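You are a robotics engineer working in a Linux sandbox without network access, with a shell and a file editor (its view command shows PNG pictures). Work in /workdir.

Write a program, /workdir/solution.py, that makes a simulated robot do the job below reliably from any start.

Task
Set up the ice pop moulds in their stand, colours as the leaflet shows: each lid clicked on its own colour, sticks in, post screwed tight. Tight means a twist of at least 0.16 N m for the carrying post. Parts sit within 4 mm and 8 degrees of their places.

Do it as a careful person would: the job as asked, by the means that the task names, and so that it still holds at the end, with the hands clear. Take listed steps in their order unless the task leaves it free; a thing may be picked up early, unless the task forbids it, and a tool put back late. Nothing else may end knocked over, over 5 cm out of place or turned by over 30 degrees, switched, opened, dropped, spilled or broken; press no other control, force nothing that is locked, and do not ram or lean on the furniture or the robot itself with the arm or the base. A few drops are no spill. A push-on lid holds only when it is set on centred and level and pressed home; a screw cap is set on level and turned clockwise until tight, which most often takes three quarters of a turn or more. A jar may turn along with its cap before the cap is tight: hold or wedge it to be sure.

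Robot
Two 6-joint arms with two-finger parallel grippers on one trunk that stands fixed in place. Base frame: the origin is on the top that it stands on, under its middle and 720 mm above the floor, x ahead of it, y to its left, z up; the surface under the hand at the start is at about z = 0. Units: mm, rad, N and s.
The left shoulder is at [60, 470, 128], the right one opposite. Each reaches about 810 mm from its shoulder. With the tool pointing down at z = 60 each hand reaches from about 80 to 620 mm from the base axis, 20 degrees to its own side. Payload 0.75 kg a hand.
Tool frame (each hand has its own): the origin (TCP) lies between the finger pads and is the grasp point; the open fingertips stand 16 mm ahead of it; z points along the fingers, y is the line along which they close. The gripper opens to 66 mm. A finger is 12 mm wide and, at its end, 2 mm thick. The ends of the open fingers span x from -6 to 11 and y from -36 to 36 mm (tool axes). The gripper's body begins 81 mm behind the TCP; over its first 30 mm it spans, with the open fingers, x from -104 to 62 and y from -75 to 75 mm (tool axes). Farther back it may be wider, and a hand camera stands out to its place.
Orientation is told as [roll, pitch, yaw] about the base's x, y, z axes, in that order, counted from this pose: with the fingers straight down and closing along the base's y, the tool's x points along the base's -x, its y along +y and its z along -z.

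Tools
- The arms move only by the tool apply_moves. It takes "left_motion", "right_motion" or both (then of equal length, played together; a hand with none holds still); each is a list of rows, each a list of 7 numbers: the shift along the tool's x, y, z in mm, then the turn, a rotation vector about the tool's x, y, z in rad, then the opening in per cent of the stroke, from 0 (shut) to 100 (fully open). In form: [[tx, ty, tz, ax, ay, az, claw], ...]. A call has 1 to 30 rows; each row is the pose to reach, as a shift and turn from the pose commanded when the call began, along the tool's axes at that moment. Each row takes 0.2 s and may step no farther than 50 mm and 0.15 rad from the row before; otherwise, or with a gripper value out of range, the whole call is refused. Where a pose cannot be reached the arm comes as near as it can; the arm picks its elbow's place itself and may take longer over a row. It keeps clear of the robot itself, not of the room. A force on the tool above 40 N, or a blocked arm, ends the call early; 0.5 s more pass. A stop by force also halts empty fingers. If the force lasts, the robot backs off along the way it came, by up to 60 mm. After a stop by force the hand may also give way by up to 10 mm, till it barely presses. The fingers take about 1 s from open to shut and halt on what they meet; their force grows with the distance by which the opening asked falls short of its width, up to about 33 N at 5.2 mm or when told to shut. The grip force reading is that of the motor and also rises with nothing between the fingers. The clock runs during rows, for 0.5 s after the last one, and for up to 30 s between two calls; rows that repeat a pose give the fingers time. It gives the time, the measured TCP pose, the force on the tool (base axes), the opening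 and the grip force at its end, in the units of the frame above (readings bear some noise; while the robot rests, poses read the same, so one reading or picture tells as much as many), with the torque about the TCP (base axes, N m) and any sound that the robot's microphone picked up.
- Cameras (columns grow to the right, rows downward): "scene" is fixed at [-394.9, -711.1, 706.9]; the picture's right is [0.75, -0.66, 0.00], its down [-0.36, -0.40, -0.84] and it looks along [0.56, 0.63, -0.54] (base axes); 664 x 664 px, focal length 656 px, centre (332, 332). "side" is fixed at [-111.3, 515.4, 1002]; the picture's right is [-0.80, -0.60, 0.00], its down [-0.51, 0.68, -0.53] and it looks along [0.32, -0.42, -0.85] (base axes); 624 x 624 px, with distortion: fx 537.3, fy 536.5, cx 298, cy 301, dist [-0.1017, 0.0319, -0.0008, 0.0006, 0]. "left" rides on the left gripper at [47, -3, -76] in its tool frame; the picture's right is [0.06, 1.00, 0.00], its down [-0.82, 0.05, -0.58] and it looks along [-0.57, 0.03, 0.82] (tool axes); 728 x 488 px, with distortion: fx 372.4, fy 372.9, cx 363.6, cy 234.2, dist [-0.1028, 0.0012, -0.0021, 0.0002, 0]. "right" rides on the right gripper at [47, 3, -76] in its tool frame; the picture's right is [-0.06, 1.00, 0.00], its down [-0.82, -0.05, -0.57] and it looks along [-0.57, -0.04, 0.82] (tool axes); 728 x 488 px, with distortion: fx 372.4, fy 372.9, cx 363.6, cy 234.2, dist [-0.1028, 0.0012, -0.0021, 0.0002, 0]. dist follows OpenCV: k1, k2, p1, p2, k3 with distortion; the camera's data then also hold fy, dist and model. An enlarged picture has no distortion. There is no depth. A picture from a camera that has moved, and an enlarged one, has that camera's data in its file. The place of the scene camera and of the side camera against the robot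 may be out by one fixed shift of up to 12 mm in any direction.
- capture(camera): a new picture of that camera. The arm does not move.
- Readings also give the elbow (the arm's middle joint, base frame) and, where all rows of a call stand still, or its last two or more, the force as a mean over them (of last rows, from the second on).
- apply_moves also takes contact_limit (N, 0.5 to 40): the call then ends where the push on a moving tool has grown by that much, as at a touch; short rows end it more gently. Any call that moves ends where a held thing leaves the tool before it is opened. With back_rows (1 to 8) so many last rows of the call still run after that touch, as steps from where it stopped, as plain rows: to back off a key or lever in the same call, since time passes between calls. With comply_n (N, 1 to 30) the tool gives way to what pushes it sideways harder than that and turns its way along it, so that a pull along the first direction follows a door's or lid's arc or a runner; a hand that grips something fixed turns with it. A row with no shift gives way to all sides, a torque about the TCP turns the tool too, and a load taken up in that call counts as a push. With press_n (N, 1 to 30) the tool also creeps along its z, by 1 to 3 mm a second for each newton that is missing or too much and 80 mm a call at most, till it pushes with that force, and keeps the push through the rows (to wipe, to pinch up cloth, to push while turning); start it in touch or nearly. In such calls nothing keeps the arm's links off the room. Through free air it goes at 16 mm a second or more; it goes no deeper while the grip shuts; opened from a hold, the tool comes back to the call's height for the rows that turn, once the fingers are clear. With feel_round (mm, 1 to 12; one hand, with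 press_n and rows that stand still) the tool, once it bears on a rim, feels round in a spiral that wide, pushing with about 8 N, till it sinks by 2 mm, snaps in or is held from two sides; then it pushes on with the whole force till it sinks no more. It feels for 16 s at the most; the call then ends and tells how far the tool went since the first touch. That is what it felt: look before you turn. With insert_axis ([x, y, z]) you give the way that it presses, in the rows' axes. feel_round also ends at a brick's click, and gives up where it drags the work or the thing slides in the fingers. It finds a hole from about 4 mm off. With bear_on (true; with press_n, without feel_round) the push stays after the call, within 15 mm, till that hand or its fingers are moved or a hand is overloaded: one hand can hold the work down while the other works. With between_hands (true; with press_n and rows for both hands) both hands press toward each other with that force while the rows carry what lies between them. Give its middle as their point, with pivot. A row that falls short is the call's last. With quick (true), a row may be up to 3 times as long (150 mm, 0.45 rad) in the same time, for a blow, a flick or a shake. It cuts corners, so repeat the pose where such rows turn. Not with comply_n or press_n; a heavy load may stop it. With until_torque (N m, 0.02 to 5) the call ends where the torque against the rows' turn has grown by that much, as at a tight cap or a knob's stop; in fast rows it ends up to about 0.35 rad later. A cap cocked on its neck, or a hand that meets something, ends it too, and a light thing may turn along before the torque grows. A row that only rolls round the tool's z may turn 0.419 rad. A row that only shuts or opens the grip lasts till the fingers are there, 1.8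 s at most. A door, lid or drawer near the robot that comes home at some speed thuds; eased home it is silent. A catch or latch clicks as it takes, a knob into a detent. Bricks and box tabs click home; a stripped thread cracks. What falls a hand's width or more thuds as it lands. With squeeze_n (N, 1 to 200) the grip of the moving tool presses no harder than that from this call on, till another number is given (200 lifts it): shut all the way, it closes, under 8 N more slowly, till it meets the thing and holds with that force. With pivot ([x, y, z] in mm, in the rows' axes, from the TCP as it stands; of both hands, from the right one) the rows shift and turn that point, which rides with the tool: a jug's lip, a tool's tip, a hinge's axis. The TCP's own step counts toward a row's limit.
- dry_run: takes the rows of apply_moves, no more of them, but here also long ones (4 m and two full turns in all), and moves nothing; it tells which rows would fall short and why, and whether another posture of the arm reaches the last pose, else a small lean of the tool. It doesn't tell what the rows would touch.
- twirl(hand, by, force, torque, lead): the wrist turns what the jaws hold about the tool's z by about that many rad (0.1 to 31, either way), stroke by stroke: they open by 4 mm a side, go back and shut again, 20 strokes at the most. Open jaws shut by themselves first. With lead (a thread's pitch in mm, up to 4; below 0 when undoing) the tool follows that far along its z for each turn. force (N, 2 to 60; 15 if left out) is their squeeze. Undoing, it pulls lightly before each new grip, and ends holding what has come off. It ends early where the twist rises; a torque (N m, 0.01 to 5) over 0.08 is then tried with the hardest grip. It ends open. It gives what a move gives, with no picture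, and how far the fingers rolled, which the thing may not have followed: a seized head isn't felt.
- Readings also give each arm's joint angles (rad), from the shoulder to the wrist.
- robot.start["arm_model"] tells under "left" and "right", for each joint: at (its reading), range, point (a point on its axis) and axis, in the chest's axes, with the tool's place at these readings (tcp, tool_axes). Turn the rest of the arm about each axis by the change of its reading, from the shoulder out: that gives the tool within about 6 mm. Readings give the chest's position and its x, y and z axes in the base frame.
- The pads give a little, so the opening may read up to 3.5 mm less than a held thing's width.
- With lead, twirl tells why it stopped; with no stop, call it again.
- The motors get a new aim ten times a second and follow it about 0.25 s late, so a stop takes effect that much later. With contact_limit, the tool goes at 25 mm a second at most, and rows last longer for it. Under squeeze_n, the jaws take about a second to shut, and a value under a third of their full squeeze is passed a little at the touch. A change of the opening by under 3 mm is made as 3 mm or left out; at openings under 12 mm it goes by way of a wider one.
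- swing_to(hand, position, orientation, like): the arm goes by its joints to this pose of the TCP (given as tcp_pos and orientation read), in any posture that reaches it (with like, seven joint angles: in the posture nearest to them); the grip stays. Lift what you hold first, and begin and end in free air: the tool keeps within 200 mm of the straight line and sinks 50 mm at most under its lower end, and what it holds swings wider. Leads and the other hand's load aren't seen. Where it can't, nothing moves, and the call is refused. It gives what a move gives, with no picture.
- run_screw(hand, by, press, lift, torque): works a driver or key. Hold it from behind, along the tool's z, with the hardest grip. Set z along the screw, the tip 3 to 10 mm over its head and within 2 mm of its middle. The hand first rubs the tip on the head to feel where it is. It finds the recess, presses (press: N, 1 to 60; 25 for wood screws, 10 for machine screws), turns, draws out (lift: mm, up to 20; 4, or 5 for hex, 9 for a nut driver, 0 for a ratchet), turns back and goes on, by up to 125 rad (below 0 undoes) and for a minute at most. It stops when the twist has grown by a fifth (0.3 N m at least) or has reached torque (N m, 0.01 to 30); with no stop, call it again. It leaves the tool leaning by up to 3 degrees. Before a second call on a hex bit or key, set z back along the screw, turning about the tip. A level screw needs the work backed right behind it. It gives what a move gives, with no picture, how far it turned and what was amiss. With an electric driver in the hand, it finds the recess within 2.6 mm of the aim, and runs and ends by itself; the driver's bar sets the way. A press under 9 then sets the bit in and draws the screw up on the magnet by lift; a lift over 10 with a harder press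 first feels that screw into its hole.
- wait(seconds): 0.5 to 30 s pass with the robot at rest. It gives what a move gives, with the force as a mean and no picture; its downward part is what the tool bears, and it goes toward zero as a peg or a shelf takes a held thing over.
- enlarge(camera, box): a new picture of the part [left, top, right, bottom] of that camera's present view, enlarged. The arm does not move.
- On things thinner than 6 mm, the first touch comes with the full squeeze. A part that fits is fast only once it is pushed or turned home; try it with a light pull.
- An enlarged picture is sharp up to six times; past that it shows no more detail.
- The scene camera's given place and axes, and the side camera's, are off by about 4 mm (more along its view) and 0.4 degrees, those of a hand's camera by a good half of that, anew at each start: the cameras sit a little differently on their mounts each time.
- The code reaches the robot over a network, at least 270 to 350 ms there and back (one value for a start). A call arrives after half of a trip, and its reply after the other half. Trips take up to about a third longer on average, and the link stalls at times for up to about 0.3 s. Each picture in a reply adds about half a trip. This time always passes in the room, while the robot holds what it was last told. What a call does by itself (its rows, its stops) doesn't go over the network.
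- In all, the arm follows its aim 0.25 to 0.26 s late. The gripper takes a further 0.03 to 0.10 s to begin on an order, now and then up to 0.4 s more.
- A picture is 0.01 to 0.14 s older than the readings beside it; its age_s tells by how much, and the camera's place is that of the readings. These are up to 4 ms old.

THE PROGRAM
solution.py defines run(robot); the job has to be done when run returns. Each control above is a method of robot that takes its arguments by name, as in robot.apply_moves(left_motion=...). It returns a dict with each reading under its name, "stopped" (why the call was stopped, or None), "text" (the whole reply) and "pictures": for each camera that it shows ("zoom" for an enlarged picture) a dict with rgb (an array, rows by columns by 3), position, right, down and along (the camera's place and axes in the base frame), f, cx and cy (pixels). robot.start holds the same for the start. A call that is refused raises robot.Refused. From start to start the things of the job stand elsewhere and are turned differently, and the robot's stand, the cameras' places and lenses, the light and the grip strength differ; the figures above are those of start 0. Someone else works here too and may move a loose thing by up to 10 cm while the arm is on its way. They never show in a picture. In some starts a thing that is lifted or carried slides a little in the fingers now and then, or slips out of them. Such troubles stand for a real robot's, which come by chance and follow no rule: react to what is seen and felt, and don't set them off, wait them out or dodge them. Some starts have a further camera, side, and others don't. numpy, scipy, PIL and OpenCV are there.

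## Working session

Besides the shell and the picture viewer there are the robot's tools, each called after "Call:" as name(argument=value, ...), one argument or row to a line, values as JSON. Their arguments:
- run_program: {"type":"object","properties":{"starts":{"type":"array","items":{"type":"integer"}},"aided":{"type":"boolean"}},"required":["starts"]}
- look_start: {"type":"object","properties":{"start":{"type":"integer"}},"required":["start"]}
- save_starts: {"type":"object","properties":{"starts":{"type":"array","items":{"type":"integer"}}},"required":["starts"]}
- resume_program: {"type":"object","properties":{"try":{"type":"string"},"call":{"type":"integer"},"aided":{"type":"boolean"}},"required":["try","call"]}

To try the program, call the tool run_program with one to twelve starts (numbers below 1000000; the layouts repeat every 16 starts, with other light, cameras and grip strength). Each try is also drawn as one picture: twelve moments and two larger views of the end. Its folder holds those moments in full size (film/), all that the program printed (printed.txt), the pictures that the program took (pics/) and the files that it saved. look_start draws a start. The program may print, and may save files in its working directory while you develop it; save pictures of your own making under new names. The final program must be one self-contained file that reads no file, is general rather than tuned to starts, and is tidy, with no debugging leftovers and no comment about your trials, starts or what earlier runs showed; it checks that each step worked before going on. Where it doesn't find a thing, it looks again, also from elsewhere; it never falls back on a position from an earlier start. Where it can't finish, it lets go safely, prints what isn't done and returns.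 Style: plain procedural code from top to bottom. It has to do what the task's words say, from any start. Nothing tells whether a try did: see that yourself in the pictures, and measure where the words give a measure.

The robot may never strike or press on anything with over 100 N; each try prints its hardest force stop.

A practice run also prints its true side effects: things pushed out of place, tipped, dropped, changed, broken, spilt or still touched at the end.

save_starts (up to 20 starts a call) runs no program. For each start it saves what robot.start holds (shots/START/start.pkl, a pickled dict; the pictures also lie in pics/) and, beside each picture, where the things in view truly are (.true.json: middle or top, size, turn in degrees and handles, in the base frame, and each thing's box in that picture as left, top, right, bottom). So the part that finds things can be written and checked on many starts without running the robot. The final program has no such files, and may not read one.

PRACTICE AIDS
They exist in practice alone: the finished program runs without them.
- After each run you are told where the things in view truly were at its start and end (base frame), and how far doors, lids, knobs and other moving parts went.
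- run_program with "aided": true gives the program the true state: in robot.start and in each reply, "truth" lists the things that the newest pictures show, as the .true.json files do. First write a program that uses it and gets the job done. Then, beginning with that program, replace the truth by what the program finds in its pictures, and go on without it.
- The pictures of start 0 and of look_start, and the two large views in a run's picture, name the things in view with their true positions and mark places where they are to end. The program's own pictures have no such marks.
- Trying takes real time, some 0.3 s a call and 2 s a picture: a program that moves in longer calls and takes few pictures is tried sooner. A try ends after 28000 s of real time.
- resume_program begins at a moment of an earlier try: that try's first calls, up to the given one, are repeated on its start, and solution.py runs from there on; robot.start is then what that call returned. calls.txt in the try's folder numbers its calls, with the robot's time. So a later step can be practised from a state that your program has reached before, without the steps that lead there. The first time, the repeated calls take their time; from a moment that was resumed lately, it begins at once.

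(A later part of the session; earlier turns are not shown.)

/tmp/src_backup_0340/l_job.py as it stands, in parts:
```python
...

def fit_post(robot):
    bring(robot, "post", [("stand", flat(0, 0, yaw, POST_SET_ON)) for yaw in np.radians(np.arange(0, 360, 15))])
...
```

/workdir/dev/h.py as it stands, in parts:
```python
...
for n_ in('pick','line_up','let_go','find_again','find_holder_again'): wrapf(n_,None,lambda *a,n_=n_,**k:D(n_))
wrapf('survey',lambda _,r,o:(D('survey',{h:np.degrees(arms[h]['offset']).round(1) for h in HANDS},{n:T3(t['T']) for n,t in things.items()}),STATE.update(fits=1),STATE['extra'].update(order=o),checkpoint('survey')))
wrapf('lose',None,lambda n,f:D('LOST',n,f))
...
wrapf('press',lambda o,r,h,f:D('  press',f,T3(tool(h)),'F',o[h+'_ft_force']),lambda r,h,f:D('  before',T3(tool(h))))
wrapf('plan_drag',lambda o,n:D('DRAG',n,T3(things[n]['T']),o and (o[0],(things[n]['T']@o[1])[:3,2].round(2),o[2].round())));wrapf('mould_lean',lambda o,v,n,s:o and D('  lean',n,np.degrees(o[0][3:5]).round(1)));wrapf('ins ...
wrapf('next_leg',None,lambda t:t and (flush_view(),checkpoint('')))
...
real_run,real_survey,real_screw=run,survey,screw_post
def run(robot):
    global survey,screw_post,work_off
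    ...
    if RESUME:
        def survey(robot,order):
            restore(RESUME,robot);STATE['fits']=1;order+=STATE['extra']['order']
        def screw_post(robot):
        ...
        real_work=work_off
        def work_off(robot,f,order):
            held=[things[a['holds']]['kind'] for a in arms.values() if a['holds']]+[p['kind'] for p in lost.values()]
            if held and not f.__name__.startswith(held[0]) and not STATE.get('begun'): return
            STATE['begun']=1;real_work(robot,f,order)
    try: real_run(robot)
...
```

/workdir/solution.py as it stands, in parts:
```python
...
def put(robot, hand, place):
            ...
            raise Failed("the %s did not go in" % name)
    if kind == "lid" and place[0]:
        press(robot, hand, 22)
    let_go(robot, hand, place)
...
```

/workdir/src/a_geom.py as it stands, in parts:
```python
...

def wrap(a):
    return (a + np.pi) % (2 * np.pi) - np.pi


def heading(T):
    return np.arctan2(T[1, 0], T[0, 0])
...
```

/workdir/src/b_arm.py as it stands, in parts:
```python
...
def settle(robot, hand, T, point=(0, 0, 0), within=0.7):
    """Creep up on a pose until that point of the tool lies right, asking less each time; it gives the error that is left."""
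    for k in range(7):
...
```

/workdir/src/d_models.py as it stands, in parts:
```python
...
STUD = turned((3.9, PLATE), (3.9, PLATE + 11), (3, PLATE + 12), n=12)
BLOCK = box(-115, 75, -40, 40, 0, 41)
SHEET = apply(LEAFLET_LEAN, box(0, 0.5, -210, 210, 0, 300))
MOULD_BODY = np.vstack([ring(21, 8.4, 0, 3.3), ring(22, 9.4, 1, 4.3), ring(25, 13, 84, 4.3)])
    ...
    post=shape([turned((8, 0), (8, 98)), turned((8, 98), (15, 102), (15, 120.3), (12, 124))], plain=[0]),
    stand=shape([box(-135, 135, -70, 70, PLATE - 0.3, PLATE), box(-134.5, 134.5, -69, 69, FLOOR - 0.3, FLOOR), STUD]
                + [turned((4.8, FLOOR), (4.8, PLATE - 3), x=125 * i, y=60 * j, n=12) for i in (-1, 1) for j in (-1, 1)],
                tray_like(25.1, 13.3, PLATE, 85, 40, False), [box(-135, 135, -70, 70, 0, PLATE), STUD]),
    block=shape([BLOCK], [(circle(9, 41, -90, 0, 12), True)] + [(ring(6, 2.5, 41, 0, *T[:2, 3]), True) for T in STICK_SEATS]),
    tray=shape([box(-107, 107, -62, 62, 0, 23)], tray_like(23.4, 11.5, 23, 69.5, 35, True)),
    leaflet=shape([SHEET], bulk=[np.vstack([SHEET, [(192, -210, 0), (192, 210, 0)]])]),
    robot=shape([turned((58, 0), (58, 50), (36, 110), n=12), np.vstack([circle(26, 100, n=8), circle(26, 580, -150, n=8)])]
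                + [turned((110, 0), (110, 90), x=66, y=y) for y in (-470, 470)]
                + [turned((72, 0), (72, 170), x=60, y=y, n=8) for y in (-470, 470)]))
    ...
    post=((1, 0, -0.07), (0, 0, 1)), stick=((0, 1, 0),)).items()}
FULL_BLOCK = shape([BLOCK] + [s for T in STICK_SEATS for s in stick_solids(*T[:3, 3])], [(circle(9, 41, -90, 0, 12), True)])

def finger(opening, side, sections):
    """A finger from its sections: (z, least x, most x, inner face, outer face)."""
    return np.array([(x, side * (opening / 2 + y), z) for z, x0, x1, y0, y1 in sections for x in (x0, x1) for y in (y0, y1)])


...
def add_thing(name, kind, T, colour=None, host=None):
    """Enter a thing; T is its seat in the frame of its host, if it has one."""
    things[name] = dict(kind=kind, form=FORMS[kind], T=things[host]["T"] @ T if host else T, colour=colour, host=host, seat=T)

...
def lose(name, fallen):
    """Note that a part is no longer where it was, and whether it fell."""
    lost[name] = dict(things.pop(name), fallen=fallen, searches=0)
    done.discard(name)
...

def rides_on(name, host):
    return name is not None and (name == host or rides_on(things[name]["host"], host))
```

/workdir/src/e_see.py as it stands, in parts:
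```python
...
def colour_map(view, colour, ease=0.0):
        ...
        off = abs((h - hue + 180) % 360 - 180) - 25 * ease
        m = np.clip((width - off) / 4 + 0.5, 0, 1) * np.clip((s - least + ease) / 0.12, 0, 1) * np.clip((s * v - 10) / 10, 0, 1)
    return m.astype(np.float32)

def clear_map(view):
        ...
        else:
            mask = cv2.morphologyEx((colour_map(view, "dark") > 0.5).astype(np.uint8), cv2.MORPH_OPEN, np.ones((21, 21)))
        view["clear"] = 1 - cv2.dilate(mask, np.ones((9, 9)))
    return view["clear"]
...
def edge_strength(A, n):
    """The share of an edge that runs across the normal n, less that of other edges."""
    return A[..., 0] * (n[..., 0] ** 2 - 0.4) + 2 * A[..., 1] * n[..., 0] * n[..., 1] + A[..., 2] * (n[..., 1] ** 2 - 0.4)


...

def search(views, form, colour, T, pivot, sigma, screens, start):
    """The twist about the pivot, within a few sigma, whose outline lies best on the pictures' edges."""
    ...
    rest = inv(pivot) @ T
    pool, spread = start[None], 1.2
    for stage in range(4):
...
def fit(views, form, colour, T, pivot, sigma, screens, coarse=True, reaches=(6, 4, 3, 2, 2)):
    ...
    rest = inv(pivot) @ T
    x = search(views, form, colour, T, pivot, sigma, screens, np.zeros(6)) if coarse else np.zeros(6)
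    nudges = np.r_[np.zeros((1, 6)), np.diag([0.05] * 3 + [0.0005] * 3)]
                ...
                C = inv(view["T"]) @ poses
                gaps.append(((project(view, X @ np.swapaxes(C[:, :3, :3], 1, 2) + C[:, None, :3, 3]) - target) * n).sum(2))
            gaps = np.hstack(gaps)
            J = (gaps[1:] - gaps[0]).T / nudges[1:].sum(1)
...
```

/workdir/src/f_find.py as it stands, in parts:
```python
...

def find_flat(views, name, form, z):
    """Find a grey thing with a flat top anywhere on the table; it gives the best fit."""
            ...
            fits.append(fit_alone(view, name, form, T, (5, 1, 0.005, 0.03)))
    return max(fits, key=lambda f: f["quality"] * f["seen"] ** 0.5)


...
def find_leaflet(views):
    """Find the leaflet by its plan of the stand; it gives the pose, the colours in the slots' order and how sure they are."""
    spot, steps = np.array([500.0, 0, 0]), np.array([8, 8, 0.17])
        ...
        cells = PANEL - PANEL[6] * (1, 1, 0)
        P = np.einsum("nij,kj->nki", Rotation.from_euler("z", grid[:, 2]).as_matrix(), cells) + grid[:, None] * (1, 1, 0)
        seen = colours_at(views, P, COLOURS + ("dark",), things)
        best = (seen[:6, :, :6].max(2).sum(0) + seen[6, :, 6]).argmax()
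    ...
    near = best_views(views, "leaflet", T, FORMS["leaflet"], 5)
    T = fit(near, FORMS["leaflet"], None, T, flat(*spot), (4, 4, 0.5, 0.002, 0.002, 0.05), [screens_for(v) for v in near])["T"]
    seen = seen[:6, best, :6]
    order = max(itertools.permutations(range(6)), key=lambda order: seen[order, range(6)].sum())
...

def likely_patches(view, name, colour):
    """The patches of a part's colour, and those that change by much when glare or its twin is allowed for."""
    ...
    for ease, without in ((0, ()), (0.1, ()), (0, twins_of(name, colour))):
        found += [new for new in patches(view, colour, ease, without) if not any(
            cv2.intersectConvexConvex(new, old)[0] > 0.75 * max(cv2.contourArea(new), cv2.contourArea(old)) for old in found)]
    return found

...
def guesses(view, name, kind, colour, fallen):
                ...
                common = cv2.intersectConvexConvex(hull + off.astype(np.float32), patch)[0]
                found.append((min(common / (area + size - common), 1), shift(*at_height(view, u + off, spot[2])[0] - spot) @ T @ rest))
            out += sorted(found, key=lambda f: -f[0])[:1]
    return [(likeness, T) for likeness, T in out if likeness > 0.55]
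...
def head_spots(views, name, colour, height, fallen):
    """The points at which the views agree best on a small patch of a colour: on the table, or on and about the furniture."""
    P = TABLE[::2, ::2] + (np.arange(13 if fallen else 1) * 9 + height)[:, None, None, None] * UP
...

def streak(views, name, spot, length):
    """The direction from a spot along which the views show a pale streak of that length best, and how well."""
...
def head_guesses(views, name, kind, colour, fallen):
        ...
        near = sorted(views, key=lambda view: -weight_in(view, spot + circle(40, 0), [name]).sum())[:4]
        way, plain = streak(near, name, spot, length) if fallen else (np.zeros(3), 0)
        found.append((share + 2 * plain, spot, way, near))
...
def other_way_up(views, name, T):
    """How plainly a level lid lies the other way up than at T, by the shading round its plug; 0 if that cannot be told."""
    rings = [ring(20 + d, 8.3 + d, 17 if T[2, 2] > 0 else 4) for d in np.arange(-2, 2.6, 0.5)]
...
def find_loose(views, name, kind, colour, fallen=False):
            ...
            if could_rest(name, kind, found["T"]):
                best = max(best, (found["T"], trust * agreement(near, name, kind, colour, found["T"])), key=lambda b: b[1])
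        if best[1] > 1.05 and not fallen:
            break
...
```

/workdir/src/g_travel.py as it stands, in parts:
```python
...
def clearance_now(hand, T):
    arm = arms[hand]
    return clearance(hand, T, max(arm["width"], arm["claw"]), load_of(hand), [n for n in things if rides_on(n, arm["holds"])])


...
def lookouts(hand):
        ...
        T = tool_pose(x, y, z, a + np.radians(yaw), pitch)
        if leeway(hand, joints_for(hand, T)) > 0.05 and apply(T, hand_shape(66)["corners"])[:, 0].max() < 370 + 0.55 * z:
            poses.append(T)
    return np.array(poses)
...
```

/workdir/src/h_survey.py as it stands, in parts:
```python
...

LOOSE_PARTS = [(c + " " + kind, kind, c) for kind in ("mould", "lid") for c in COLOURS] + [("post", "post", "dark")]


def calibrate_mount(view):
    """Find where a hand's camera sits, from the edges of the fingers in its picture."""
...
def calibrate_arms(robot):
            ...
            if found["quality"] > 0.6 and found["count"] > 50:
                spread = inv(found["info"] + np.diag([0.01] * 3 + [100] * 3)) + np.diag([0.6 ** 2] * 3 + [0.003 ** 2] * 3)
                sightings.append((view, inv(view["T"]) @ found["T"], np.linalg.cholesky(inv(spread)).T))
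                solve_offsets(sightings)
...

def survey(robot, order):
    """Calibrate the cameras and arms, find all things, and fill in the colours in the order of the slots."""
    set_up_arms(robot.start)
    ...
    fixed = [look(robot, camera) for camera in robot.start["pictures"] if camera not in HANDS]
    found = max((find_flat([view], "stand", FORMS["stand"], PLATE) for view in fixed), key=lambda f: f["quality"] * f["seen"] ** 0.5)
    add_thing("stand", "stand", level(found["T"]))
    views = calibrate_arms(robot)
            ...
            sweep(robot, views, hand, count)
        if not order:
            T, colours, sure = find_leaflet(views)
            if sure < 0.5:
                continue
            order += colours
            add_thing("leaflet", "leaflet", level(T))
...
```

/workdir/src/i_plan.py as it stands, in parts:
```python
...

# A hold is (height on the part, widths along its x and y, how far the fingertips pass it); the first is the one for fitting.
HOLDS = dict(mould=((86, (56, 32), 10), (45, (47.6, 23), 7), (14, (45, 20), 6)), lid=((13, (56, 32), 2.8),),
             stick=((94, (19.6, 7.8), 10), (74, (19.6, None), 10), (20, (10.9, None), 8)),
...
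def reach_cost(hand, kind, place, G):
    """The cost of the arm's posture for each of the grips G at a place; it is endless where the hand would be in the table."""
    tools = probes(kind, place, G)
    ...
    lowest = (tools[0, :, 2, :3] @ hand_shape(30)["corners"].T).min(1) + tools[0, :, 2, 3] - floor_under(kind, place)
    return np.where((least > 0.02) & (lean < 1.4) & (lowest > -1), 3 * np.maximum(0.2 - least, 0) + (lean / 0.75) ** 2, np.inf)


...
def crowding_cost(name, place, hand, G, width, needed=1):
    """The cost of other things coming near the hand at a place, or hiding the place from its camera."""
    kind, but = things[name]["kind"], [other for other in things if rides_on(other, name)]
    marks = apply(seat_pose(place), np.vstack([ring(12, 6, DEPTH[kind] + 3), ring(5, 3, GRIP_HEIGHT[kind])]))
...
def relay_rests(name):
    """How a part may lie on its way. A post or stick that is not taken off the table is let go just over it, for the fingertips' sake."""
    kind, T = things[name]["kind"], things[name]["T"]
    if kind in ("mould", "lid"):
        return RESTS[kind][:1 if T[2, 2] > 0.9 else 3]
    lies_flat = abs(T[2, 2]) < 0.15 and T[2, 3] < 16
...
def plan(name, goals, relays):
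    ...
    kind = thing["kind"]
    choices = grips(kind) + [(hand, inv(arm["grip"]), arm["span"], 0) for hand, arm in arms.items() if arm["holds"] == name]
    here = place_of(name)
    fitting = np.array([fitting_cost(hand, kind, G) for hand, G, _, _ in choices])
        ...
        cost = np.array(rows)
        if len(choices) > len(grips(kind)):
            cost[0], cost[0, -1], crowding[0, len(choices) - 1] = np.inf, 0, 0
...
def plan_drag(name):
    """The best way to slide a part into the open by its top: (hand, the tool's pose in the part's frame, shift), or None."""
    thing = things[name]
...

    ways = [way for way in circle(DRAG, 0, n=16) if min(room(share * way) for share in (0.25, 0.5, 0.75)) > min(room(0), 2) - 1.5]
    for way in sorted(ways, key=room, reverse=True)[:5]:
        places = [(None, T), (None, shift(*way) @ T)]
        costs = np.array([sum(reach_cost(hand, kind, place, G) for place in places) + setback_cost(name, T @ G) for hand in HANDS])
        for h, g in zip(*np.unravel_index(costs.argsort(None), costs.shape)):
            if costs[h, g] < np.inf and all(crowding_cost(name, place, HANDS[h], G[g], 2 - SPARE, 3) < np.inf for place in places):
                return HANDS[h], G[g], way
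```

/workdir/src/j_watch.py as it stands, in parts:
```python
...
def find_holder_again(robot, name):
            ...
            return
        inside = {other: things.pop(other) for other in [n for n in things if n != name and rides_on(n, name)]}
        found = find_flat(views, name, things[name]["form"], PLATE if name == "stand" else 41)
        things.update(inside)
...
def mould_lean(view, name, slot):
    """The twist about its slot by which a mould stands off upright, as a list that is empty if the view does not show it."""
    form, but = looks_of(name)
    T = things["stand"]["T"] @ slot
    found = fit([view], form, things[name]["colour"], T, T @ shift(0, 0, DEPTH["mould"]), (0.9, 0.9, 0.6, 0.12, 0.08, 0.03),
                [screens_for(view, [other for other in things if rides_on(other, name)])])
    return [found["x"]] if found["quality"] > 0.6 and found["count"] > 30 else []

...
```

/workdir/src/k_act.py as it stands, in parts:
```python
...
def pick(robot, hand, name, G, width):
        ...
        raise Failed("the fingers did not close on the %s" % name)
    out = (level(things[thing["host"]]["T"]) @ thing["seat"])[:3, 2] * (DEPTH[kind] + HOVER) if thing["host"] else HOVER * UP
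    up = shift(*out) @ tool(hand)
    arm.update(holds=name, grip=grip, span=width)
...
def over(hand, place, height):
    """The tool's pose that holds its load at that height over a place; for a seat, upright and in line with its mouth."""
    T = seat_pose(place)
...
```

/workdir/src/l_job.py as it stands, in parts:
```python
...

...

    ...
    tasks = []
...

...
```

```bash
cd /workdir; cat > /tmp/e1.py <<'E'
exec(open('dev/ed.py').read())
sub('a','''def wrap(a):
    return (a + np.pi) % (2 * np.pi) - np.pi


''','')
sub('b','"""Creep up on a pose until that point of the tool lies right, asking less each time; it gives the error that is left."""',
        '"""Creep up on a pose until that point of the tool lies right, asking less each time; it gives the error left."""')
sub('d','''    stand=shape([box(-135, 135, -70, 70, PLATE - 0.3, PLATE), box(-134.5, 134.5, -69, 69, FLOOR - 0.3, FLOOR), STUD]
                + [turned((4.8, FLOOR), (4.8, PLATE - 3), x=125 * i, y=60 * j, n=12) for i in (-1, 1) for j in (-1, 1)],
                tray_like(25.1, 13.3, PLATE, 85, 40, False), [box(-135, 135, -70, 70, 0, PLATE), STUD]),
    block=shape([BLOCK], [(circle(9, 41, -90, 0, 12), True)] + [(ring(6, 2.5, 41, 0, *T[:2, 3]), True) for T in STICK_SEATS]),
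''','''    stand=shape([box(-135, 135, -70, 70, PLATE - 0.3, PLATE), box(-134.5, 134.5, -69, 69, FLOOR - 0.3, FLOOR), STUD]
                + LEGS, tray_like(25.1, 13.3, PLATE, 85, 40, False), [box(-135, 135, -70, 70, 0, PLATE), STUD]),
    block=shape([BLOCK], [BLOCK_HOLE] + [(ring(6, 2.5, 41, 0, *T[:2, 3]), True) for T in STICK_SEATS]),
''')
sub('d','''BLOCK = box(-115, 75, -40, 40, 0, 41)
''','''LEGS = [turned((4.8, FLOOR), (4.8, PLATE - 3), x=125 * i, y=60 * j, n=12) for i in (-1, 1) for j in (-1, 1)]
BLOCK = box(-115, 75, -40, 40, 0, 41)
BLOCK_HOLE = (circle(9, 41, -90, 0, 12), True)
''')
sub('d','''    robot=shape([turned((58, 0), (58, 50), (36, 110), n=12), np.vstack([circle(26, 100, n=8), circle(26, 580, -150, n=8)])]
''','''    robot=shape([turned((58, 0), (58, 50), (36, 110), n=12)]
                + [np.vstack([circle(26, 100, n=8), circle(26, 580, -150, n=8)])]
''')
sub('d','''FULL_BLOCK = shape([BLOCK] + [s for T in STICK_SEATS for s in stick_solids(*T[:3, 3])], [(circle(9, 41, -90, 0, 12), True)])''',
'''FULL_BLOCK = shape([BLOCK] + [s for T in STICK_SEATS for s in stick_solids(*T[:3, 3])], [BLOCK_HOLE])''')
sub('d','''    return np.array([(x, side * (opening / 2 + y), z) for z, x0, x1, y0, y1 in sections for x in (x0, x1) for y in (y0, y1)])''',
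'''    return np.array([(x, side * (opening / 2 + y), z)
                     for z, x0, x1, y0, y1 in sections for x in (x0, x1) for y in (y0, y1)])''')
sub('d','''    things[name] = dict(kind=kind, form=FORMS[kind], T=things[host]["T"] @ T if host else T, colour=colour, host=host, seat=T)''',
'''    things[name] = dict(kind=kind, form=FORMS[kind], colour=colour, host=host, seat=T,
                        T=things[host]["T"] @ T if host else T)''')
sub('d','''    """Note that a part is no longer where it was, and whether it fell."""
''','''    """Note that a part, with what sits in it, is no longer where it was, and whether it fell."""
    for guest in guests(name):
        lose(guest, fallen)
''')
sub('e','''        m = np.clip((width - off) / 4 + 0.5, 0, 1) * np.clip((s - least + ease) / 0.12, 0, 1) * np.clip((s * v - 10) / 10, 0, 1)
''','''        vivid = np.clip((s - least + ease) / 0.12, 0, 1) * np.clip((s * v - 10) / 10, 0, 1)
        m = np.clip((width - off) / 4 + 0.5, 0, 1) * vivid
''')
sub('e','''            mask = cv2.morphologyEx((colour_map(view, "dark") > 0.5).astype(np.uint8), cv2.MORPH_OPEN, np.ones((21, 21)))
''','''            dark = (colour_map(view, "dark") > 0.5).astype(np.uint8)
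            mask = cv2.morphologyEx(dark, cv2.MORPH_OPEN, np.ones((21, 21)))
''')
sub('e','''    return A[..., 0] * (n[..., 0] ** 2 - 0.4) + 2 * A[..., 1] * n[..., 0] * n[..., 1] + A[..., 2] * (n[..., 1] ** 2 - 0.4)
''','''    x, y = n[..., 0], n[..., 1]
    return A[..., 0] * (x * x - 0.4) + 2 * A[..., 1] * x * y + A[..., 2] * (y * y - 0.4)
''')
sub('e','''                gaps.append(((project(view, X @ np.swapaxes(C[:, :3, :3], 1, 2) + C[:, None, :3, 3]) - target) * n).sum(2))
''','''                u = project(view, X @ np.swapaxes(C[:, :3, :3], 1, 2) + C[:, None, :3, 3])
                gaps.append(((u - target) * n).sum(2))
''')
sub('e','def search(views, form, colour, T, pivot, sigma, screens, start):','def search(views, form, colour, T, pivot, sigma, screens):')
sub('e','pool, spread = start[None], 1.2','pool, spread = np.zeros((1, 6)), 1.2')
sub('e','sigma, screens, np.zeros(6)) if coarse','sigma, screens) if coarse')
sub('f','"""Find the leaflet by its plan of the stand; it gives the pose, the colours in the slots\' order and how sure they are."""',
        '"""Find the leaflet by its plan of the stand; it gives the pose, the slots\' colours and how sure they are."""')
sub('f','''        P = np.einsum("nij,kj->nki", Rotation.from_euler("z", grid[:, 2]).as_matrix(), cells) + grid[:, None] * (1, 1, 0)
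''','''        turns = Rotation.from_rotvec(grid * UP).as_matrix()
        P = np.einsum("nij,kj->nki", turns, cells) + grid[:, None] * (1, 1, 0)
''')
sub('f','''    T = fit(near, FORMS["leaflet"], None, T, flat(*spot), (4, 4, 0.5, 0.002, 0.002, 0.05), [screens_for(v) for v in near])["T"]
''','''    screens = [screens_for(view) for view in near]
    T = fit(near, FORMS["leaflet"], None, T, flat(*spot), (4, 4, 0.5, 0.002, 0.002, 0.05), screens)["T"]
''')
sub('f','''def likely_patches(view, name, colour):''','''def alike(a, b):
    return cv2.intersectConvexConvex(a, b)[0] > 0.75 * max(cv2.contourArea(a), cv2.contourArea(b))


def likely_patches(view, name, colour):''')
sub('f','''        found += [new for new in patches(view, colour, ease, without) if not any(
            cv2.intersectConvexConvex(new, old)[0] > 0.75 * max(cv2.contourArea(new), cv2.contourArea(old)) for old in found)]
''','''        found += [new for new in patches(view, colour, ease, without) if not any(alike(new, old) for old in found)]
''')
sub('f','''                found.append((min(common / (area + size - common), 1), shift(*at_height(view, u + off, spot[2])[0] - spot) @ T @ rest))
''','''                centred = shift(*at_height(view, u + off, spot[2])[0] - spot) @ T
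                found.append((min(common / (area + size - common), 1), centred @ rest))
''')
sub('f','"""The points at which the views agree best on a small patch of a colour: on the table, or on and about the furniture."""',
        '"""The points at which the views agree best on a small patch of a colour: on the table, or about the holders."""')
sub('f','def streak(views, name, spot, length):','def streak(views, spot, length):')
sub('f','streak(near, name, spot, length)','streak(near, spot, length)')
sub('f','"""How plainly a level lid lies the other way up than at T, by the shading round its plug; 0 if that cannot be told."""',
        '"""How plainly a level lid lies the other way up than at T, by the shading round its plug; 0 if there is no telling."""'.replace('0 if there is no telling','0 if unknown'))
sub('f','''                best = max(best, (found["T"], trust * agreement(near, name, kind, colour, found["T"])), key=lambda b: b[1])
''','''                sure = trust * agreement(near, name, kind, colour, found["T"])
                best = max(best, (found["T"], sure), key=lambda b: b[1])
''')
sub('g','''    return clearance(hand, T, max(arm["width"], arm["claw"]), load_of(hand), [n for n in things if rides_on(n, arm["holds"])])
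''','''    return clearance(hand, T, max(arm["width"], arm["claw"]), load_of(hand), with_contents(arm["holds"]))
''')
sub('g','''        if leeway(hand, joints_for(hand, T)) > 0.05 and apply(T, hand_shape(66)["corners"])[:, 0].max() < 370 + 0.55 * z:
''','''        foremost = apply(T, hand_shape(66)["corners"])[:, 0].max()
        if leeway(hand, joints_for(hand, T)) > 0.05 and foremost < 370 + 0.55 * z:
''')
sub('d','''def rides_on(name, host):
    return name is not None and (name == host or rides_on(things[name]["host"], host))
''','''def with_contents(name):
    """A thing and all that it carries."""
    return [name] + [other for guest in guests(name) for other in with_contents(guest)] if name else []
''')
sub('h','''                spread = inv(found["info"] + np.diag([0.01] * 3 + [100] * 3)) + np.diag([0.6 ** 2] * 3 + [0.003 ** 2] * 3)
''','''                spread = inv(found["info"] + np.diag([0.01] * 3 + [100] * 3)) + np.diag([0.6] * 3 + [0.003] * 3) ** 2
''')
sub('h','''    found = max((find_flat([view], "stand", FORMS["stand"], PLATE) for view in fixed), key=lambda f: f["quality"] * f["seen"] ** 0.5)
''','''    found = best_fit([find_flat([view], "stand", FORMS["stand"], PLATE) for view in fixed])
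''')
sub('f','''    return max(fits, key=lambda f: f["quality"] * f["seen"] ** 0.5)
''','''    return best_fit(fits)
''')
sub('f','''def find_flat(''','''def best_fit(fits):
    return max(fits, key=lambda f: f["quality"] * f["seen"] ** 0.5)


def find_flat(''')
sub('i','''# A hold is (height on the part, widths along its x and y, how far the fingertips pass it); the first is the one for fitting.
''','''# A hold is (height on the part, widths along its x and y, how far the fingertips pass it).
# The first of each part is the one in which it is fitted.
''')
sub('i','"""The cost of the arm\'s posture for each of the grips G at a place; it is endless where the hand would be in the table."""',
        '"""The cost of the arm\'s posture for each of the grips G at a place; endless where the hand meets the table."""')
sub('i','''    return np.where((least > 0.02) & (lean < 1.4) & (lowest > -1), 3 * np.maximum(0.2 - least, 0) + (lean / 0.75) ** 2, np.inf)
''','''    cost = 3 * np.maximum(0.2 - least, 0) + (lean / 0.75) ** 2
    return np.where((least > 0.02) & (lean < 1.4) & (lowest > -1), cost, np.inf)
''')
sub('i','things[name]["kind"], [other for other in things if rides_on(other, name)]','things[name]["kind"], with_contents(name)')
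sub('i','''"""How a part may lie on its way. A post or stick that is not taken off the table is let go just over it, for the fingertips' sake."""''',
'''"""How a part may lie on its way.

    A post or stick that is not taken off the table is let go just over it, so that the fingertips stay clear.
    """''')
sub('i','''    choices = grips(kind) + [(hand, inv(arm["grip"]), arm["span"], 0) for hand, arm in arms.items() if arm["holds"] == name]
''','''    held = [(hand, inv(arm["grip"]), arm["span"], 0) for hand, arm in arms.items() if arm["holds"] == name]
    choices = grips(kind) + held
''')
sub('i','if len(choices) > len(grips(kind)):','if held:')
sub('i','''"""The best way to slide a part into the open by its top: (hand, the tool's pose in the part's frame, shift), or None."""''',
'''"""The best way to slide a part into the open: (hand, the tool's pose in the part's frame, shift), or None."""''')
sub('i','''    ways = [way for way in circle(DRAG, 0, n=16) if min(room(share * way) for share in (0.25, 0.5, 0.75)) > min(room(0), 2) - 1.5]
''','''    ways = [way for way in circle(DRAG, 0, n=16)
            if min(room(share * way) for share in (0.25, 0.5, 0.75)) > min(room(0), 2) - 1.5]
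''')
sub('i','''        costs = np.array([sum(reach_cost(hand, kind, place, G) for place in places) + setback_cost(name, T @ G) for hand in HANDS])
''','''        costs = np.array([sum(reach_cost(hand, kind, place, G) for place in places) for hand in HANDS])
        costs += setback_cost(name, T @ G)
''')
sub('i','''            if costs[h, g] < np.inf and all(crowding_cost(name, place, HANDS[h], G[g], 2 - SPARE, 3) < np.inf for place in places):
''','''            crowding = (crowding_cost(name, place, HANDS[h], G[g], 2 - SPARE, 3) for place in places)
            if costs[h, g] < np.inf and np.inf not in crowding:
''')
sub('j','''        inside = {other: things.pop(other) for other in [n for n in things if n != name and rides_on(n, name)]}
''','''        inside = {other: things.pop(other) for other in with_contents(name)[1:]}
''')
sub('j','''    """The twist about its slot by which a mould stands off upright, as a list that is empty if the view does not show it."""
    form, but = looks_of(name)
    T = things["stand"]["T"] @ slot
    found = fit([view], form, things[name]["colour"], T, T @ shift(0, 0, DEPTH["mould"]), (0.9, 0.9, 0.6, 0.12, 0.08, 0.03),
                [screens_for(view, [other for other in things if rides_on(other, name)])])
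''','''    """The twist about its slot by which a mould leans, in a list that is empty if the view does not show it."""
    T = things["stand"]["T"] @ slot
    found = fit([view], looks_of(name)[0], things[name]["colour"], T, T @ shift(0, 0, DEPTH["mould"]),
                (0.9, 0.9, 0.6, 0.12, 0.08, 0.03), [screens_for(view, with_contents(name))])
''')
sub('k','''    out = (level(things[thing["host"]]["T"]) @ thing["seat"])[:3, 2] * (DEPTH[kind] + HOVER) if thing["host"] else HOVER * UP
''','''    out = HOVER * UP
    if thing["host"]:
        out = (DEPTH[kind] + HOVER) * (level(things[thing["host"]]["T"]) @ thing["seat"])[:3, 2]
''')
sub('k','''"""The tool's pose that holds its load at that height over a place; for a seat, upright and in line with its mouth."""''',
'''"""The tool's pose that holds its load at that height over a place; for a seat, upright over its mouth."""''')
sub('k','for force, aside in ((24, 0), (27, 3), (27, -3), (30, 0)):','for force in (24, 30):')
sub('k',' @ shift(aside, 0, 0) @ shift(*-lower_corner)',' @ shift(*-lower_corner)')
sub('k','"""Slide a part that no hand can grip into the open, with the shut fingertips pressed lightly on its top."""','"""Slide a part that no hand can grip into the open, with the shut fingertips pressed lightly on its top."""')
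sub('k','"""Leave what a hand holds at a free place: at rest if the grip allows, else just as it hangs, or failing that right below."""',
'"""Leave what a hand holds at a free place: at rest if the grip allows, else as it hangs, else right below."""')
sub('l','''def post_tasks(order):
    """A task is (part, goals, places where it may be left on the way)."""
''','''# A task is (part, goals, places where it may be left on the way).

def post_tasks():
''')
sub('l','def mould_tasks(order):','def mould_tasks():')
sub('l','def lid_tasks(order):','def lid_tasks():')
sub('l','def stick_tasks(order):','def stick_tasks():')
sub('l','name = order[k] + " mould"','name = slot_colours[k] + " mould"')
sub('l','LID_SEAT), []) for c in order','LID_SEAT), []) for c in slot_colours')
sub('l','lids = [c + " lid" for c in order if','lids = [c + " lid" for c in slot_colours if')
sub('l','def work_off(robot, open_tasks, order):','def work_off(robot, open_tasks):')
sub('l','open_tasks(order) if','open_tasks() if')
sub('l','def fit_post(robot, order):','def fit_post(robot):')
sub('l','        work_off(robot, post_tasks, order)\n','        attempt(work_off, robot, post_tasks)\n')
s=open('src/l_job.py').read()
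s=s[:s.index('def run(robot):')]+'''def forget():
    """Begin with no knowledge of the room."""
    for memory in (arms, sounds, things, lost, tumbled, doubts, done, fixed_cameras, open_views, maps,
                   slot_colours, setbacks, tries):
        memory.clear()


def run(robot):
    forget()
    tight = False
    rounds = 3 if attempt(survey, robot) else 0
    for _ in range(rounds):
        tight = tight or fit_post(robot)
        for open_tasks in (mould_tasks, lid_tasks, stick_tasks):
            attempt(work_off, robot, open_tasks)
        attempt(inspect_stand, robot)
        if not what_is_left(tight):
            break
        tries.subtract(dict.fromkeys(tries, MOST_TRIES // 3))
        for part in lost.values():
            part["searches"] = 1
    for hand in HANDS:
        if arms[hand]["holds"]:
            attempt(put_down, robot, hand)
        attempt(park, robot, hand)
    left = what_is_left(tight)
    print("not done: " + "; ".join(left) if left else "done")
'''
open('src/l_job.py','w').write(s)
sub('h','''def survey(robot, order):
    """Calibrate the cameras and arms, find all things, and fill in the colours in the order of the slots."""''','''def survey(robot):
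    """Calibrate the cameras and arms, read the leaflet and find all things."""''')
sub('h','''        if not order:
            T, colours''','''        if not slot_colours:
            T, colours''')
sub('h','order += colours','slot_colours.extend(colours)')
sub('h','''    if not order:
        raise''','''    if not slot_colours:
        raise''')
sub('h','''[("post", "post", "dark")]
''','''[("post", "post", "dark")]

slot_colours = []
''')
E
python /tmp/e1.py; grep -n rides_on src/*.py dev/h.py; grep -n '.\{121,\}' src/*.py
```

```text
src/k_act.py:199:    if kind == "lid" and place[0] and "snap" not in sounds and not click_lid(robot, hand, name, inv(arms[hand]["grip"])):
```

```bash
cd /workdir; cat > /tmp/e2.py <<'E'
exec(open('dev/ed.py').read())
sub('k','''    if kind == "lid" and place[0]:
        press(robot, hand, 22)''','''    snaps_on = kind == "lid" and place[0]
    if snaps_on:
        press(robot, hand, 22)''')
sub('k','if kind == "lid" and place[0] and "snap" not in sounds','if snaps_on and "snap" not in sounds')
h='/workdir/dev/h.py'
sub(h,"wrapf('survey',lambda _,r,o:(","wrapf('survey',lambda _,r:(")
sub(h,"STATE['extra'].update(order=o)","STATE['extra'].update(order=list(slot_colours))")
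sub(h,"def survey(robot,order):\n            restore(RESUME,robot);STATE['fits']=1;order+=STATE['extra']['order']","def survey(robot):\n            restore(RESUME,robot);STATE['fits']=1;slot_colours.extend(STATE['extra']['order'])")
sub(h,"def work_off(robot,f,order):","def work_off(robot,f):")
sub(h,"real_work(robot,f,order)","real_work(robot,f)")
sub(h,"wrapf('drag');","wrapf('work_off');wrapf('drag');")
E
python /tmp/e2.py; grep -ln "rides_on\|streak(\|wrap(" dev/*.py; cat dev/exp15.py; cat > dev/lint.py <<'E'
import ast,collections,builtins,sys
s=open(sys.argv[1] if len(sys.argv)>1 else 'solution.py').read();t=ast.parse(s)
names=collections.Counter(n.id for n in ast.walk(t) if isinstance(n,ast.Name) and isinstance(n.ctx,ast.Load))
top=set(dir(builtins))
for n in t.body:
    if isinstance(n,ast.FunctionDef) or isinstance(n,ast.ClassDef):
        if n.name in top: print('dup',n.name)
        top.add(n.name)
    elif isinstance(n,(ast.Import,ast.ImportFrom)):
        for a in n.names:
            top.add(a.asname or a.name)
            if not names[a.asname or a.name]: print('unused import',a.name)
    else: top|={m.id for m in ast.walk(n) if isinstance(m,ast.Name) and isinstance(m.ctx,ast.Store)}
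sig={n.name:n for n in t.body if isinstance(n,ast.FunctionDef)}
for n in t.body:
    if isinstance(n,ast.FunctionDef):
        if names[n.name]==0 and n.name!='run': print('unused fn',n.name)
        used={m.id for m in ast.walk(n) if isinstance(m,ast.Name) and isinstance(m.ctx,ast.Load)}
        local={m.id for m in ast.walk(n) if isinstance(m,ast.Name) and isinstance(m.ctx,ast.Store)}|{m.arg for m in ast.walk(n) if isinstance(m,ast.arg)}|{m.name for m in ast.walk(n) if isinstance(m,(ast.FunctionDef,ast.ExceptHandler))}
        for u in used-local-top: print('undefined',n.name,u)
        for a in n.args.args:
            if a.arg not in used: print('unused arg',n.name,a.arg)
        for m in ast.walk(n):
            if isinstance(m,ast.Name) and isinstance(m.ctx,ast.Store) and m.id not in used and m.id!='_': print('unused var',n.name,m.id)
            if isinstance(m,ast.Call) and isinstance(m.func,ast.Name):
                f,args=m.func.id,m.args
                if f=='attempt' and isinstance(args[0],ast.Name): f,args=args[0].id,args[1:]
                if f in sig and f not in local and not any(isinstance(a,ast.Starred) for a in args):
                    A=sig[f].args;k=len(args)+len([w for w in m.keywords if w.arg in [x.arg for x in A.args]])
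                    if k<len(A.args)-len(A.defaults) or (k>len(A.args) and not A.vararg): print('arity',n.name,f,k)
        sh=(local-{n.name})&set(sig)
        if sh&{m.func.id for m in ast.walk(n) if isinstance(m,ast.Call) and isinstance(m.func,ast.Name)}: print('shadow+call',n.name,sh)
    if isinstance(n,ast.Assign):
        for m in ast.walk(n.targets[0]):
            if isinstance(m,ast.Name) and names[m.id]==0: print('unused const',m.id)
for i,l in enumerate(s.split('\n')):
    if len(l)>120 or l!=l.rstrip(): print('line',i+1)
if '\n\n\n\n' in s: print('3 blanks')
E
dev/mk.sh; python dev/lint.py; python -c "import solution"; tail -c 200 solution.py | cat -A | tail -3
```

```text
def real_run(robot):
    restore('/workdir/runs/043_start50/ck0531.pkl',robot);STATE['fits']=0;order=STATE['extra']['order'];lost.clear();tries.clear()
    for f in (lid_tasks,mould_tasks,lid_tasks): work_off(robot,f,order)
    inspect_stand(robot)
wrapf('send',lambda o,r,h,a,**k:'press_n' in k and D('  pressed',T3(tool(h)),o[h+'_ft_force']),lambda r,h,a,**k:'press_n' in k and D('  from',T3(tool(h))))
2467 solution.py
        attempt(park, robot, hand)$
    left = what_is_left(tight)$
    print("not done: " + "; ".join(left) if left else "done")$
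```

Call:
run_program(
  starts=[71,72,73,74],
)

```text
start 71: the program ran to its end; ended at 1895 s after 780 calls; force stops 0; side effects: none; picture: runs/050_start71/film.png
truly, at the start (base frame, mm): red mould middle [105.0, 179.0, 44.0], turned 120.0 degrees; pop stick middle [232.0, -185.0, 61.0], turned -90.0 degrees; orange mould middle [409.0, 44.0, 44.0], turned 21.0 degrees; pop stick middle [232.0, -230.0, 61.0], turned -90.0 degrees; yellow mould middle [91.0, 262.0, 44.0], turned 57.0 degrees; pop stick middle [232.0, -275.0, 61.0], turned -90.0 degrees; green mould middle [437.0, 378.0, 44.0], turned -27.0 degrees; pop stick middle [188.0, -185.0, 61.0], turned -90.0 degrees; blue mould middle [509.0, 460.0, 44.0], turned 131.0 degrees; pop stick middle [188.0, -230.0, 61.0], turned -90.0 degrees; purple mould middle [413.0, 288.0, 44.0], turned 164.0 degrees; pop stick middle [188.0, -275.0, 61.0], turned -90.0 degrees; red lid middle [236.0, -384.0, 9.0], turned -87.0 degrees; orange lid middle [529.0, -313.0, 9.0], turned -135.0 degrees; yellow lid middle [304.0, -144.0, 9.0], turned 19.0 degrees; green lid middle [415.0, -126.0, 9.0], turned 173.0 degrees
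truly, at the end (base frame, mm): red mould middle [315.0, 155.0, 52.0], turned -90.0 degrees; pop stick middle [235.0, 155.0, 94.0], turned 92.0 degrees; orange mould middle [315.0, 69.0, 52.0], turned -90.0 degrees; pop stick middle [234.0, 70.0, 94.0], turned 90.0 degrees; yellow mould middle [315.0, -15.0, 52.0], turned 90.0 degrees; pop stick middle [235.0, -14.0, 94.0], turned 89.0 degrees; green mould middle [235.0, 155.0, 52.0], turned 90.0 degrees; pop stick middle [315.0, 155.0, 94.0], turned -88.0 degrees; blue mould middle [235.0, 70.0, 52.0], turned -90.0 degrees; pop stick middle [315.0, 70.0, 94.0], turned 90.0 degrees; purple mould middle [235.0, -14.0, 52.0], turned 90.0 degrees; pop stick middle [316.0, -14.0, 94.0], turned 91.0 degrees; red lid middle [315.0, 155.0, 98.0], turned 90.0 degrees; orange lid middle [315.0, 69.0, 98.0], turned 90.0 degrees; yellow lid middle [315.0, -15.0, 98.0], turned 91.0 degrees; green lid middle [235.0, 155.0, 98.0], turned 90.0 degrees
the orange lid is not where it was
done

start 72: the program ran to its end; ended at 1869 s after 760 calls; force stops 0; side effects: none; picture: runs/050_start72/film.png
truly, at the start (base frame, mm): red mould middle [304.0, 436.0, 44.0], turned 156.0 degrees; pop stick middle [232.0, -285.0, 61.0], turned -90.0 degrees; orange mould middle [421.0, 25.0, 44.0], turned -153.0 degrees; pop stick middle [232.0, -330.0, 61.0], turned -90.0 degrees; yellow mould middle [156.0, 246.0, 44.0], turned 96.0 degrees; pop stick middle [232.0, -375.0, 61.0], turned -90.0 degrees; green mould middle [167.0, 328.0, 13.0], turned 4.0 degrees; pop stick middle [188.0, -285.0, 61.0], turned -90.0 degrees; blue mould middle [537.0, 275.0, 44.0], turned 3.0 degrees; pop stick middle [188.0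, -330.0, 61.0], turned -90.0 degrees; purple mould middle [127.0, 97.0, 44.0], turned -134.0 degrees; pop stick middle [188.0, -375.0, 61.0], turned -90.0 degrees; red lid middle [25.0, -267.0, 9.0], turned -169.0 degrees; orange lid middle [369.0, -520.0, 9.0], turned -90.0 degrees; yellow lid middle [397.0, -173.0, 9.0], turned 173.0 degrees; green lid middle [407.0, -280.0, 9.0], turned 159.0 degrees
truly, at the end (base frame, mm): red mould middle [316.0, 55.0, 52.0], turned -90.0 degrees; pop stick middle [236.0, 56.0, 94.0], turned 91.0 degrees; orange mould middle [315.0, -29.0, 52.0], turned 90.0 degrees; pop stick middle [235.0, -30.0, 94.0], turned -90.0 degrees; yellow mould middle [315.0, -115.0, 52.0], turned 90.0 degrees; pop stick middle [235.0, -114.0, 94.0], turned 90.0 degrees; green mould middle [236.0, 56.0, 52.0], turned 90.0 degrees; pop stick middle [315.0, 56.0, 94.0], turned -90.0 degrees; blue mould middle [235.0, -31.0, 52.0], turned 90.0 degrees; pop stick middle [315.0, -29.0, 94.0], turned 88.0 degrees; purple mould middle [236.0, -114.0, 52.0], turned -90.0 degrees; pop stick middle [314.0, -115.0, 94.0], turned 90.0 degrees; red lid middle [316.0, 55.0, 98.0], turned -90.0 degrees; orange lid middle [315.0, -29.0, 98.0], turned 90.0 degrees; yellow lid middle [315.0, -115.0, 98.0], turned 90.0 degrees; green lid middle [236.0, 56.0, 98.0], turned 91.0 degrees
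the post slipped out of the fingers
the yellow lid is not between the fingers
the yellow lid is not where it was
done

start 73: the program ran to its end; ended at 1837 s after 770 calls; force stops 0; side effects: none; picture: runs/050_start73/film.png
truly, at the start (base frame, mm): red mould middle [317.0, 544.0, 44.0], turned 14.0 degrees; pop stick middle [213.0, -200.0, 61.0], turned -109.0 degrees; orange mould middle [385.0, 245.0, 44.0], turned 91.0 degrees; pop stick middle [198.0, -243.0, 61.0], turned -109.0 degrees; yellow mould middle [27.0, 118.0, 44.0], turned 156.0 degrees; pop stick middle [184.0, -285.0, 61.0], turned -109.0 degrees; green mould middle [459.0, 440.0, 44.0], turned -85.0 degrees; pop stick middle [171.0, -186.0, 61.0], turned -109.0 degrees; blue mould middle [447.0, 215.0, 44.0], turned -72.0 degrees; pop stick middle [157.0, -228.0, 61.0], turned -109.0 degrees; purple mould middle [460.0, 100.0, 44.0], turned -73.0 degrees; pop stick middle [142.0, -271.0, 61.0], turned -109.0 degrees; red lid middle [394.0, -412.0, 9.0], turned 26.0 degrees; orange lid middle [423.0, -55.0, 9.0], turned 129.0 degrees; yellow lid middle [143.0, 58.0, 9.0], turned 46.0 degrees; green lid middle [462.0, -232.0, 9.0], turned 3.0 degrees
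truly, at the end (base frame, mm): red mould middle [316.0, 155.0, 52.0], turned 90.0 degrees; pop stick middle [236.0, 155.0, 94.0], turned -90.0 degrees; orange mould middle [314.0, 71.0, 52.0], turned 90.0 degrees; pop stick middle [234.0, 70.0, 94.0], turned -90.0 degrees; yellow mould middle [315.0, -15.0, 52.0], turned 90.0 degrees; pop stick middle [235.0, -15.0, 94.0], turned -90.0 degrees; green mould middle [235.0, 155.0, 52.0], turned 90.0 degrees; pop stick middle [316.0, 155.0, 94.0], turned 89.0 degrees; blue mould middle [234.0, 70.0, 52.0], turned 90.0 degrees; pop stick middle [314.0, 70.0, 94.0], turned -91.0 degrees; purple mould middle [235.0, -15.0, 52.0], turned -90.0 degrees; pop stick middle [315.0, -15.0, 94.0], turned -90.0 degrees; red lid middle [316.0, 155.0, 98.0], turned 89.0 degrees; orange lid middle [314.0, 71.0, 98.0], turned -89.0 degrees; yellow lid middle [315.0, -15.0, 98.0], turned 90.0 degrees; green lid middle [235.0, 155.0, 98.0], turned 90.0 degrees
done

start 74: the program ran to its end; ended at 1703 s after 707 calls; force stops 0; side effects: none; picture: runs/050_start74/film.png
truly, at the start (base frame, mm): red mould middle [71.0, 92.0, 44.0], turned -6.0 degrees; pop stick middle [239.0, -279.0, 61.0], turned -87.0 degrees; orange mould middle [205.0, 360.0, 28.0], turned 64.0 degrees; pop stick middle [242.0, -324.0, 61.0], turned -87.0 degrees; yellow mould middle [136.0, 209.0, 44.0], turned 131.0 degrees; pop stick middle [244.0, -369.0, 61.0], turned -87.0 degrees; green mould middle [480.0, 287.0, 44.0], turned -131.0 degrees; pop stick middle [195.0, -282.0, 61.0], turned -87.0 degrees; blue mould middle [401.0, 290.0, 44.0], turned -138.0 degrees; pop stick middle [198.0, -327.0, 61.0], turned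 -87.0 degrees; purple mould middle [408.0, 195.0, 44.0], turned 32.0 degrees; pop stick middle [200.0, -372.0, 61.0], turned -87.0 degrees; red lid middle [353.0, -416.0, 9.0], turned 169.0 degrees; orange lid middle [409.0, -187.0, 9.0], turned 45.0 degrees; yellow lid middle [411.0, 39.0, 9.0], turned -151.0 degrees; green lid middle [396.0, -259.0, 9.0], turned -175.0 degrees
truly, at the end (base frame, mm): red mould middle [316.0, 55.0, 52.0], turned -90.0 degrees; pop stick middle [235.0, 56.0, 94.0], turned 90.0 degrees; orange mould middle [316.0, -30.0, 52.0], turned 90.0 degrees; pop stick middle [235.0, -29.0, 94.0], turned -90.0 degrees; yellow mould middle [316.0, -114.0, 52.0], turned 90.0 degrees; pop stick middle [235.0, -114.0, 94.0], turned 90.0 degrees; green mould middle [236.0, 56.0, 52.0], turned -90.0 degrees; pop stick middle [315.0, 55.0, 94.0], turned 90.0 degrees; blue mould middle [235.0, -29.0, 52.0], turned -90.0 degrees; pop stick middle [316.0, -30.0, 94.0], turned -90.0 degrees; purple mould middle [235.0, -115.0, 52.0], turned 90.0 degrees; pop stick middle [316.0, -114.0, 94.0], turned 91.0 degrees; red lid middle [316.0, 55.0, 98.0], turned 91.0 degrees; orange lid middle [316.0, -30.0, 98.0], turned -90.0 degrees; yellow lid middle [316.0, -114.0, 98.0], turned -90.0 degrees; green lid middle [236.0, 56.0, 98.0], turned -90.0 degrees
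done
```

```bash
cd /workdir; cp solution.py dev/good_050.py; ls runs/050_start72 runs/050_start72/film | head -40; grep -c snap runs/050_start7*/calls.txt; head -c 600 runs/050_start72/calls.txt; du -sh runs; df -h /workdir | tail -1
```

```text
runs/050_start72:
calls.txt
film
film.png
pics
printed.txt
solution.py

runs/050_start72/film:
00_0s.png
01_58s.png
02_96s.png
03_171s.png
04_271s.png
05_441s.png
06_614s.png
07_899s.png
08_1055s.png
09_1302s.png
10_1522s.png
11_1869s.png
runs/050_start71/calls.txt:0
runs/050_start72/calls.txt:0
runs/050_start73/calls.txt:0
runs/050_start74/calls.txt:0
1 1.1 s swing_to
2 5.7 s apply_moves
3 7.2 s apply_moves
4 8.3 s swing_to
5 12.9 s apply_moves
6 17.0 s apply_moves
7 17.4 s capture
8 18.0 s capture
9 30.8 s apply_moves
10 35.4 s apply_moves
11 36.8 s apply_moves
12 37.2 s capture
13 42.2 s apply_moves
14 45.7 s apply_moves
15 46.0 s capture
16 51.0 s apply_moves
17 52.3 s apply_moves
18 52.7 s capture
19 57.7 s apply_moves
20 59.6 s apply_moves
21 60.0 s capture
22 65.0 s apply_moves
23 66.7 s apply_moves
24 67.0 s capture
25 72.2 s apply_moves
26 73.9 s apply_moves
27 78.4 s apply_moves
28 82.9 s apply_moves
29 84.6 s apply_moves
30 84.9 s12G	runs
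/dev/vda        252G   14G   68G  17% /
```

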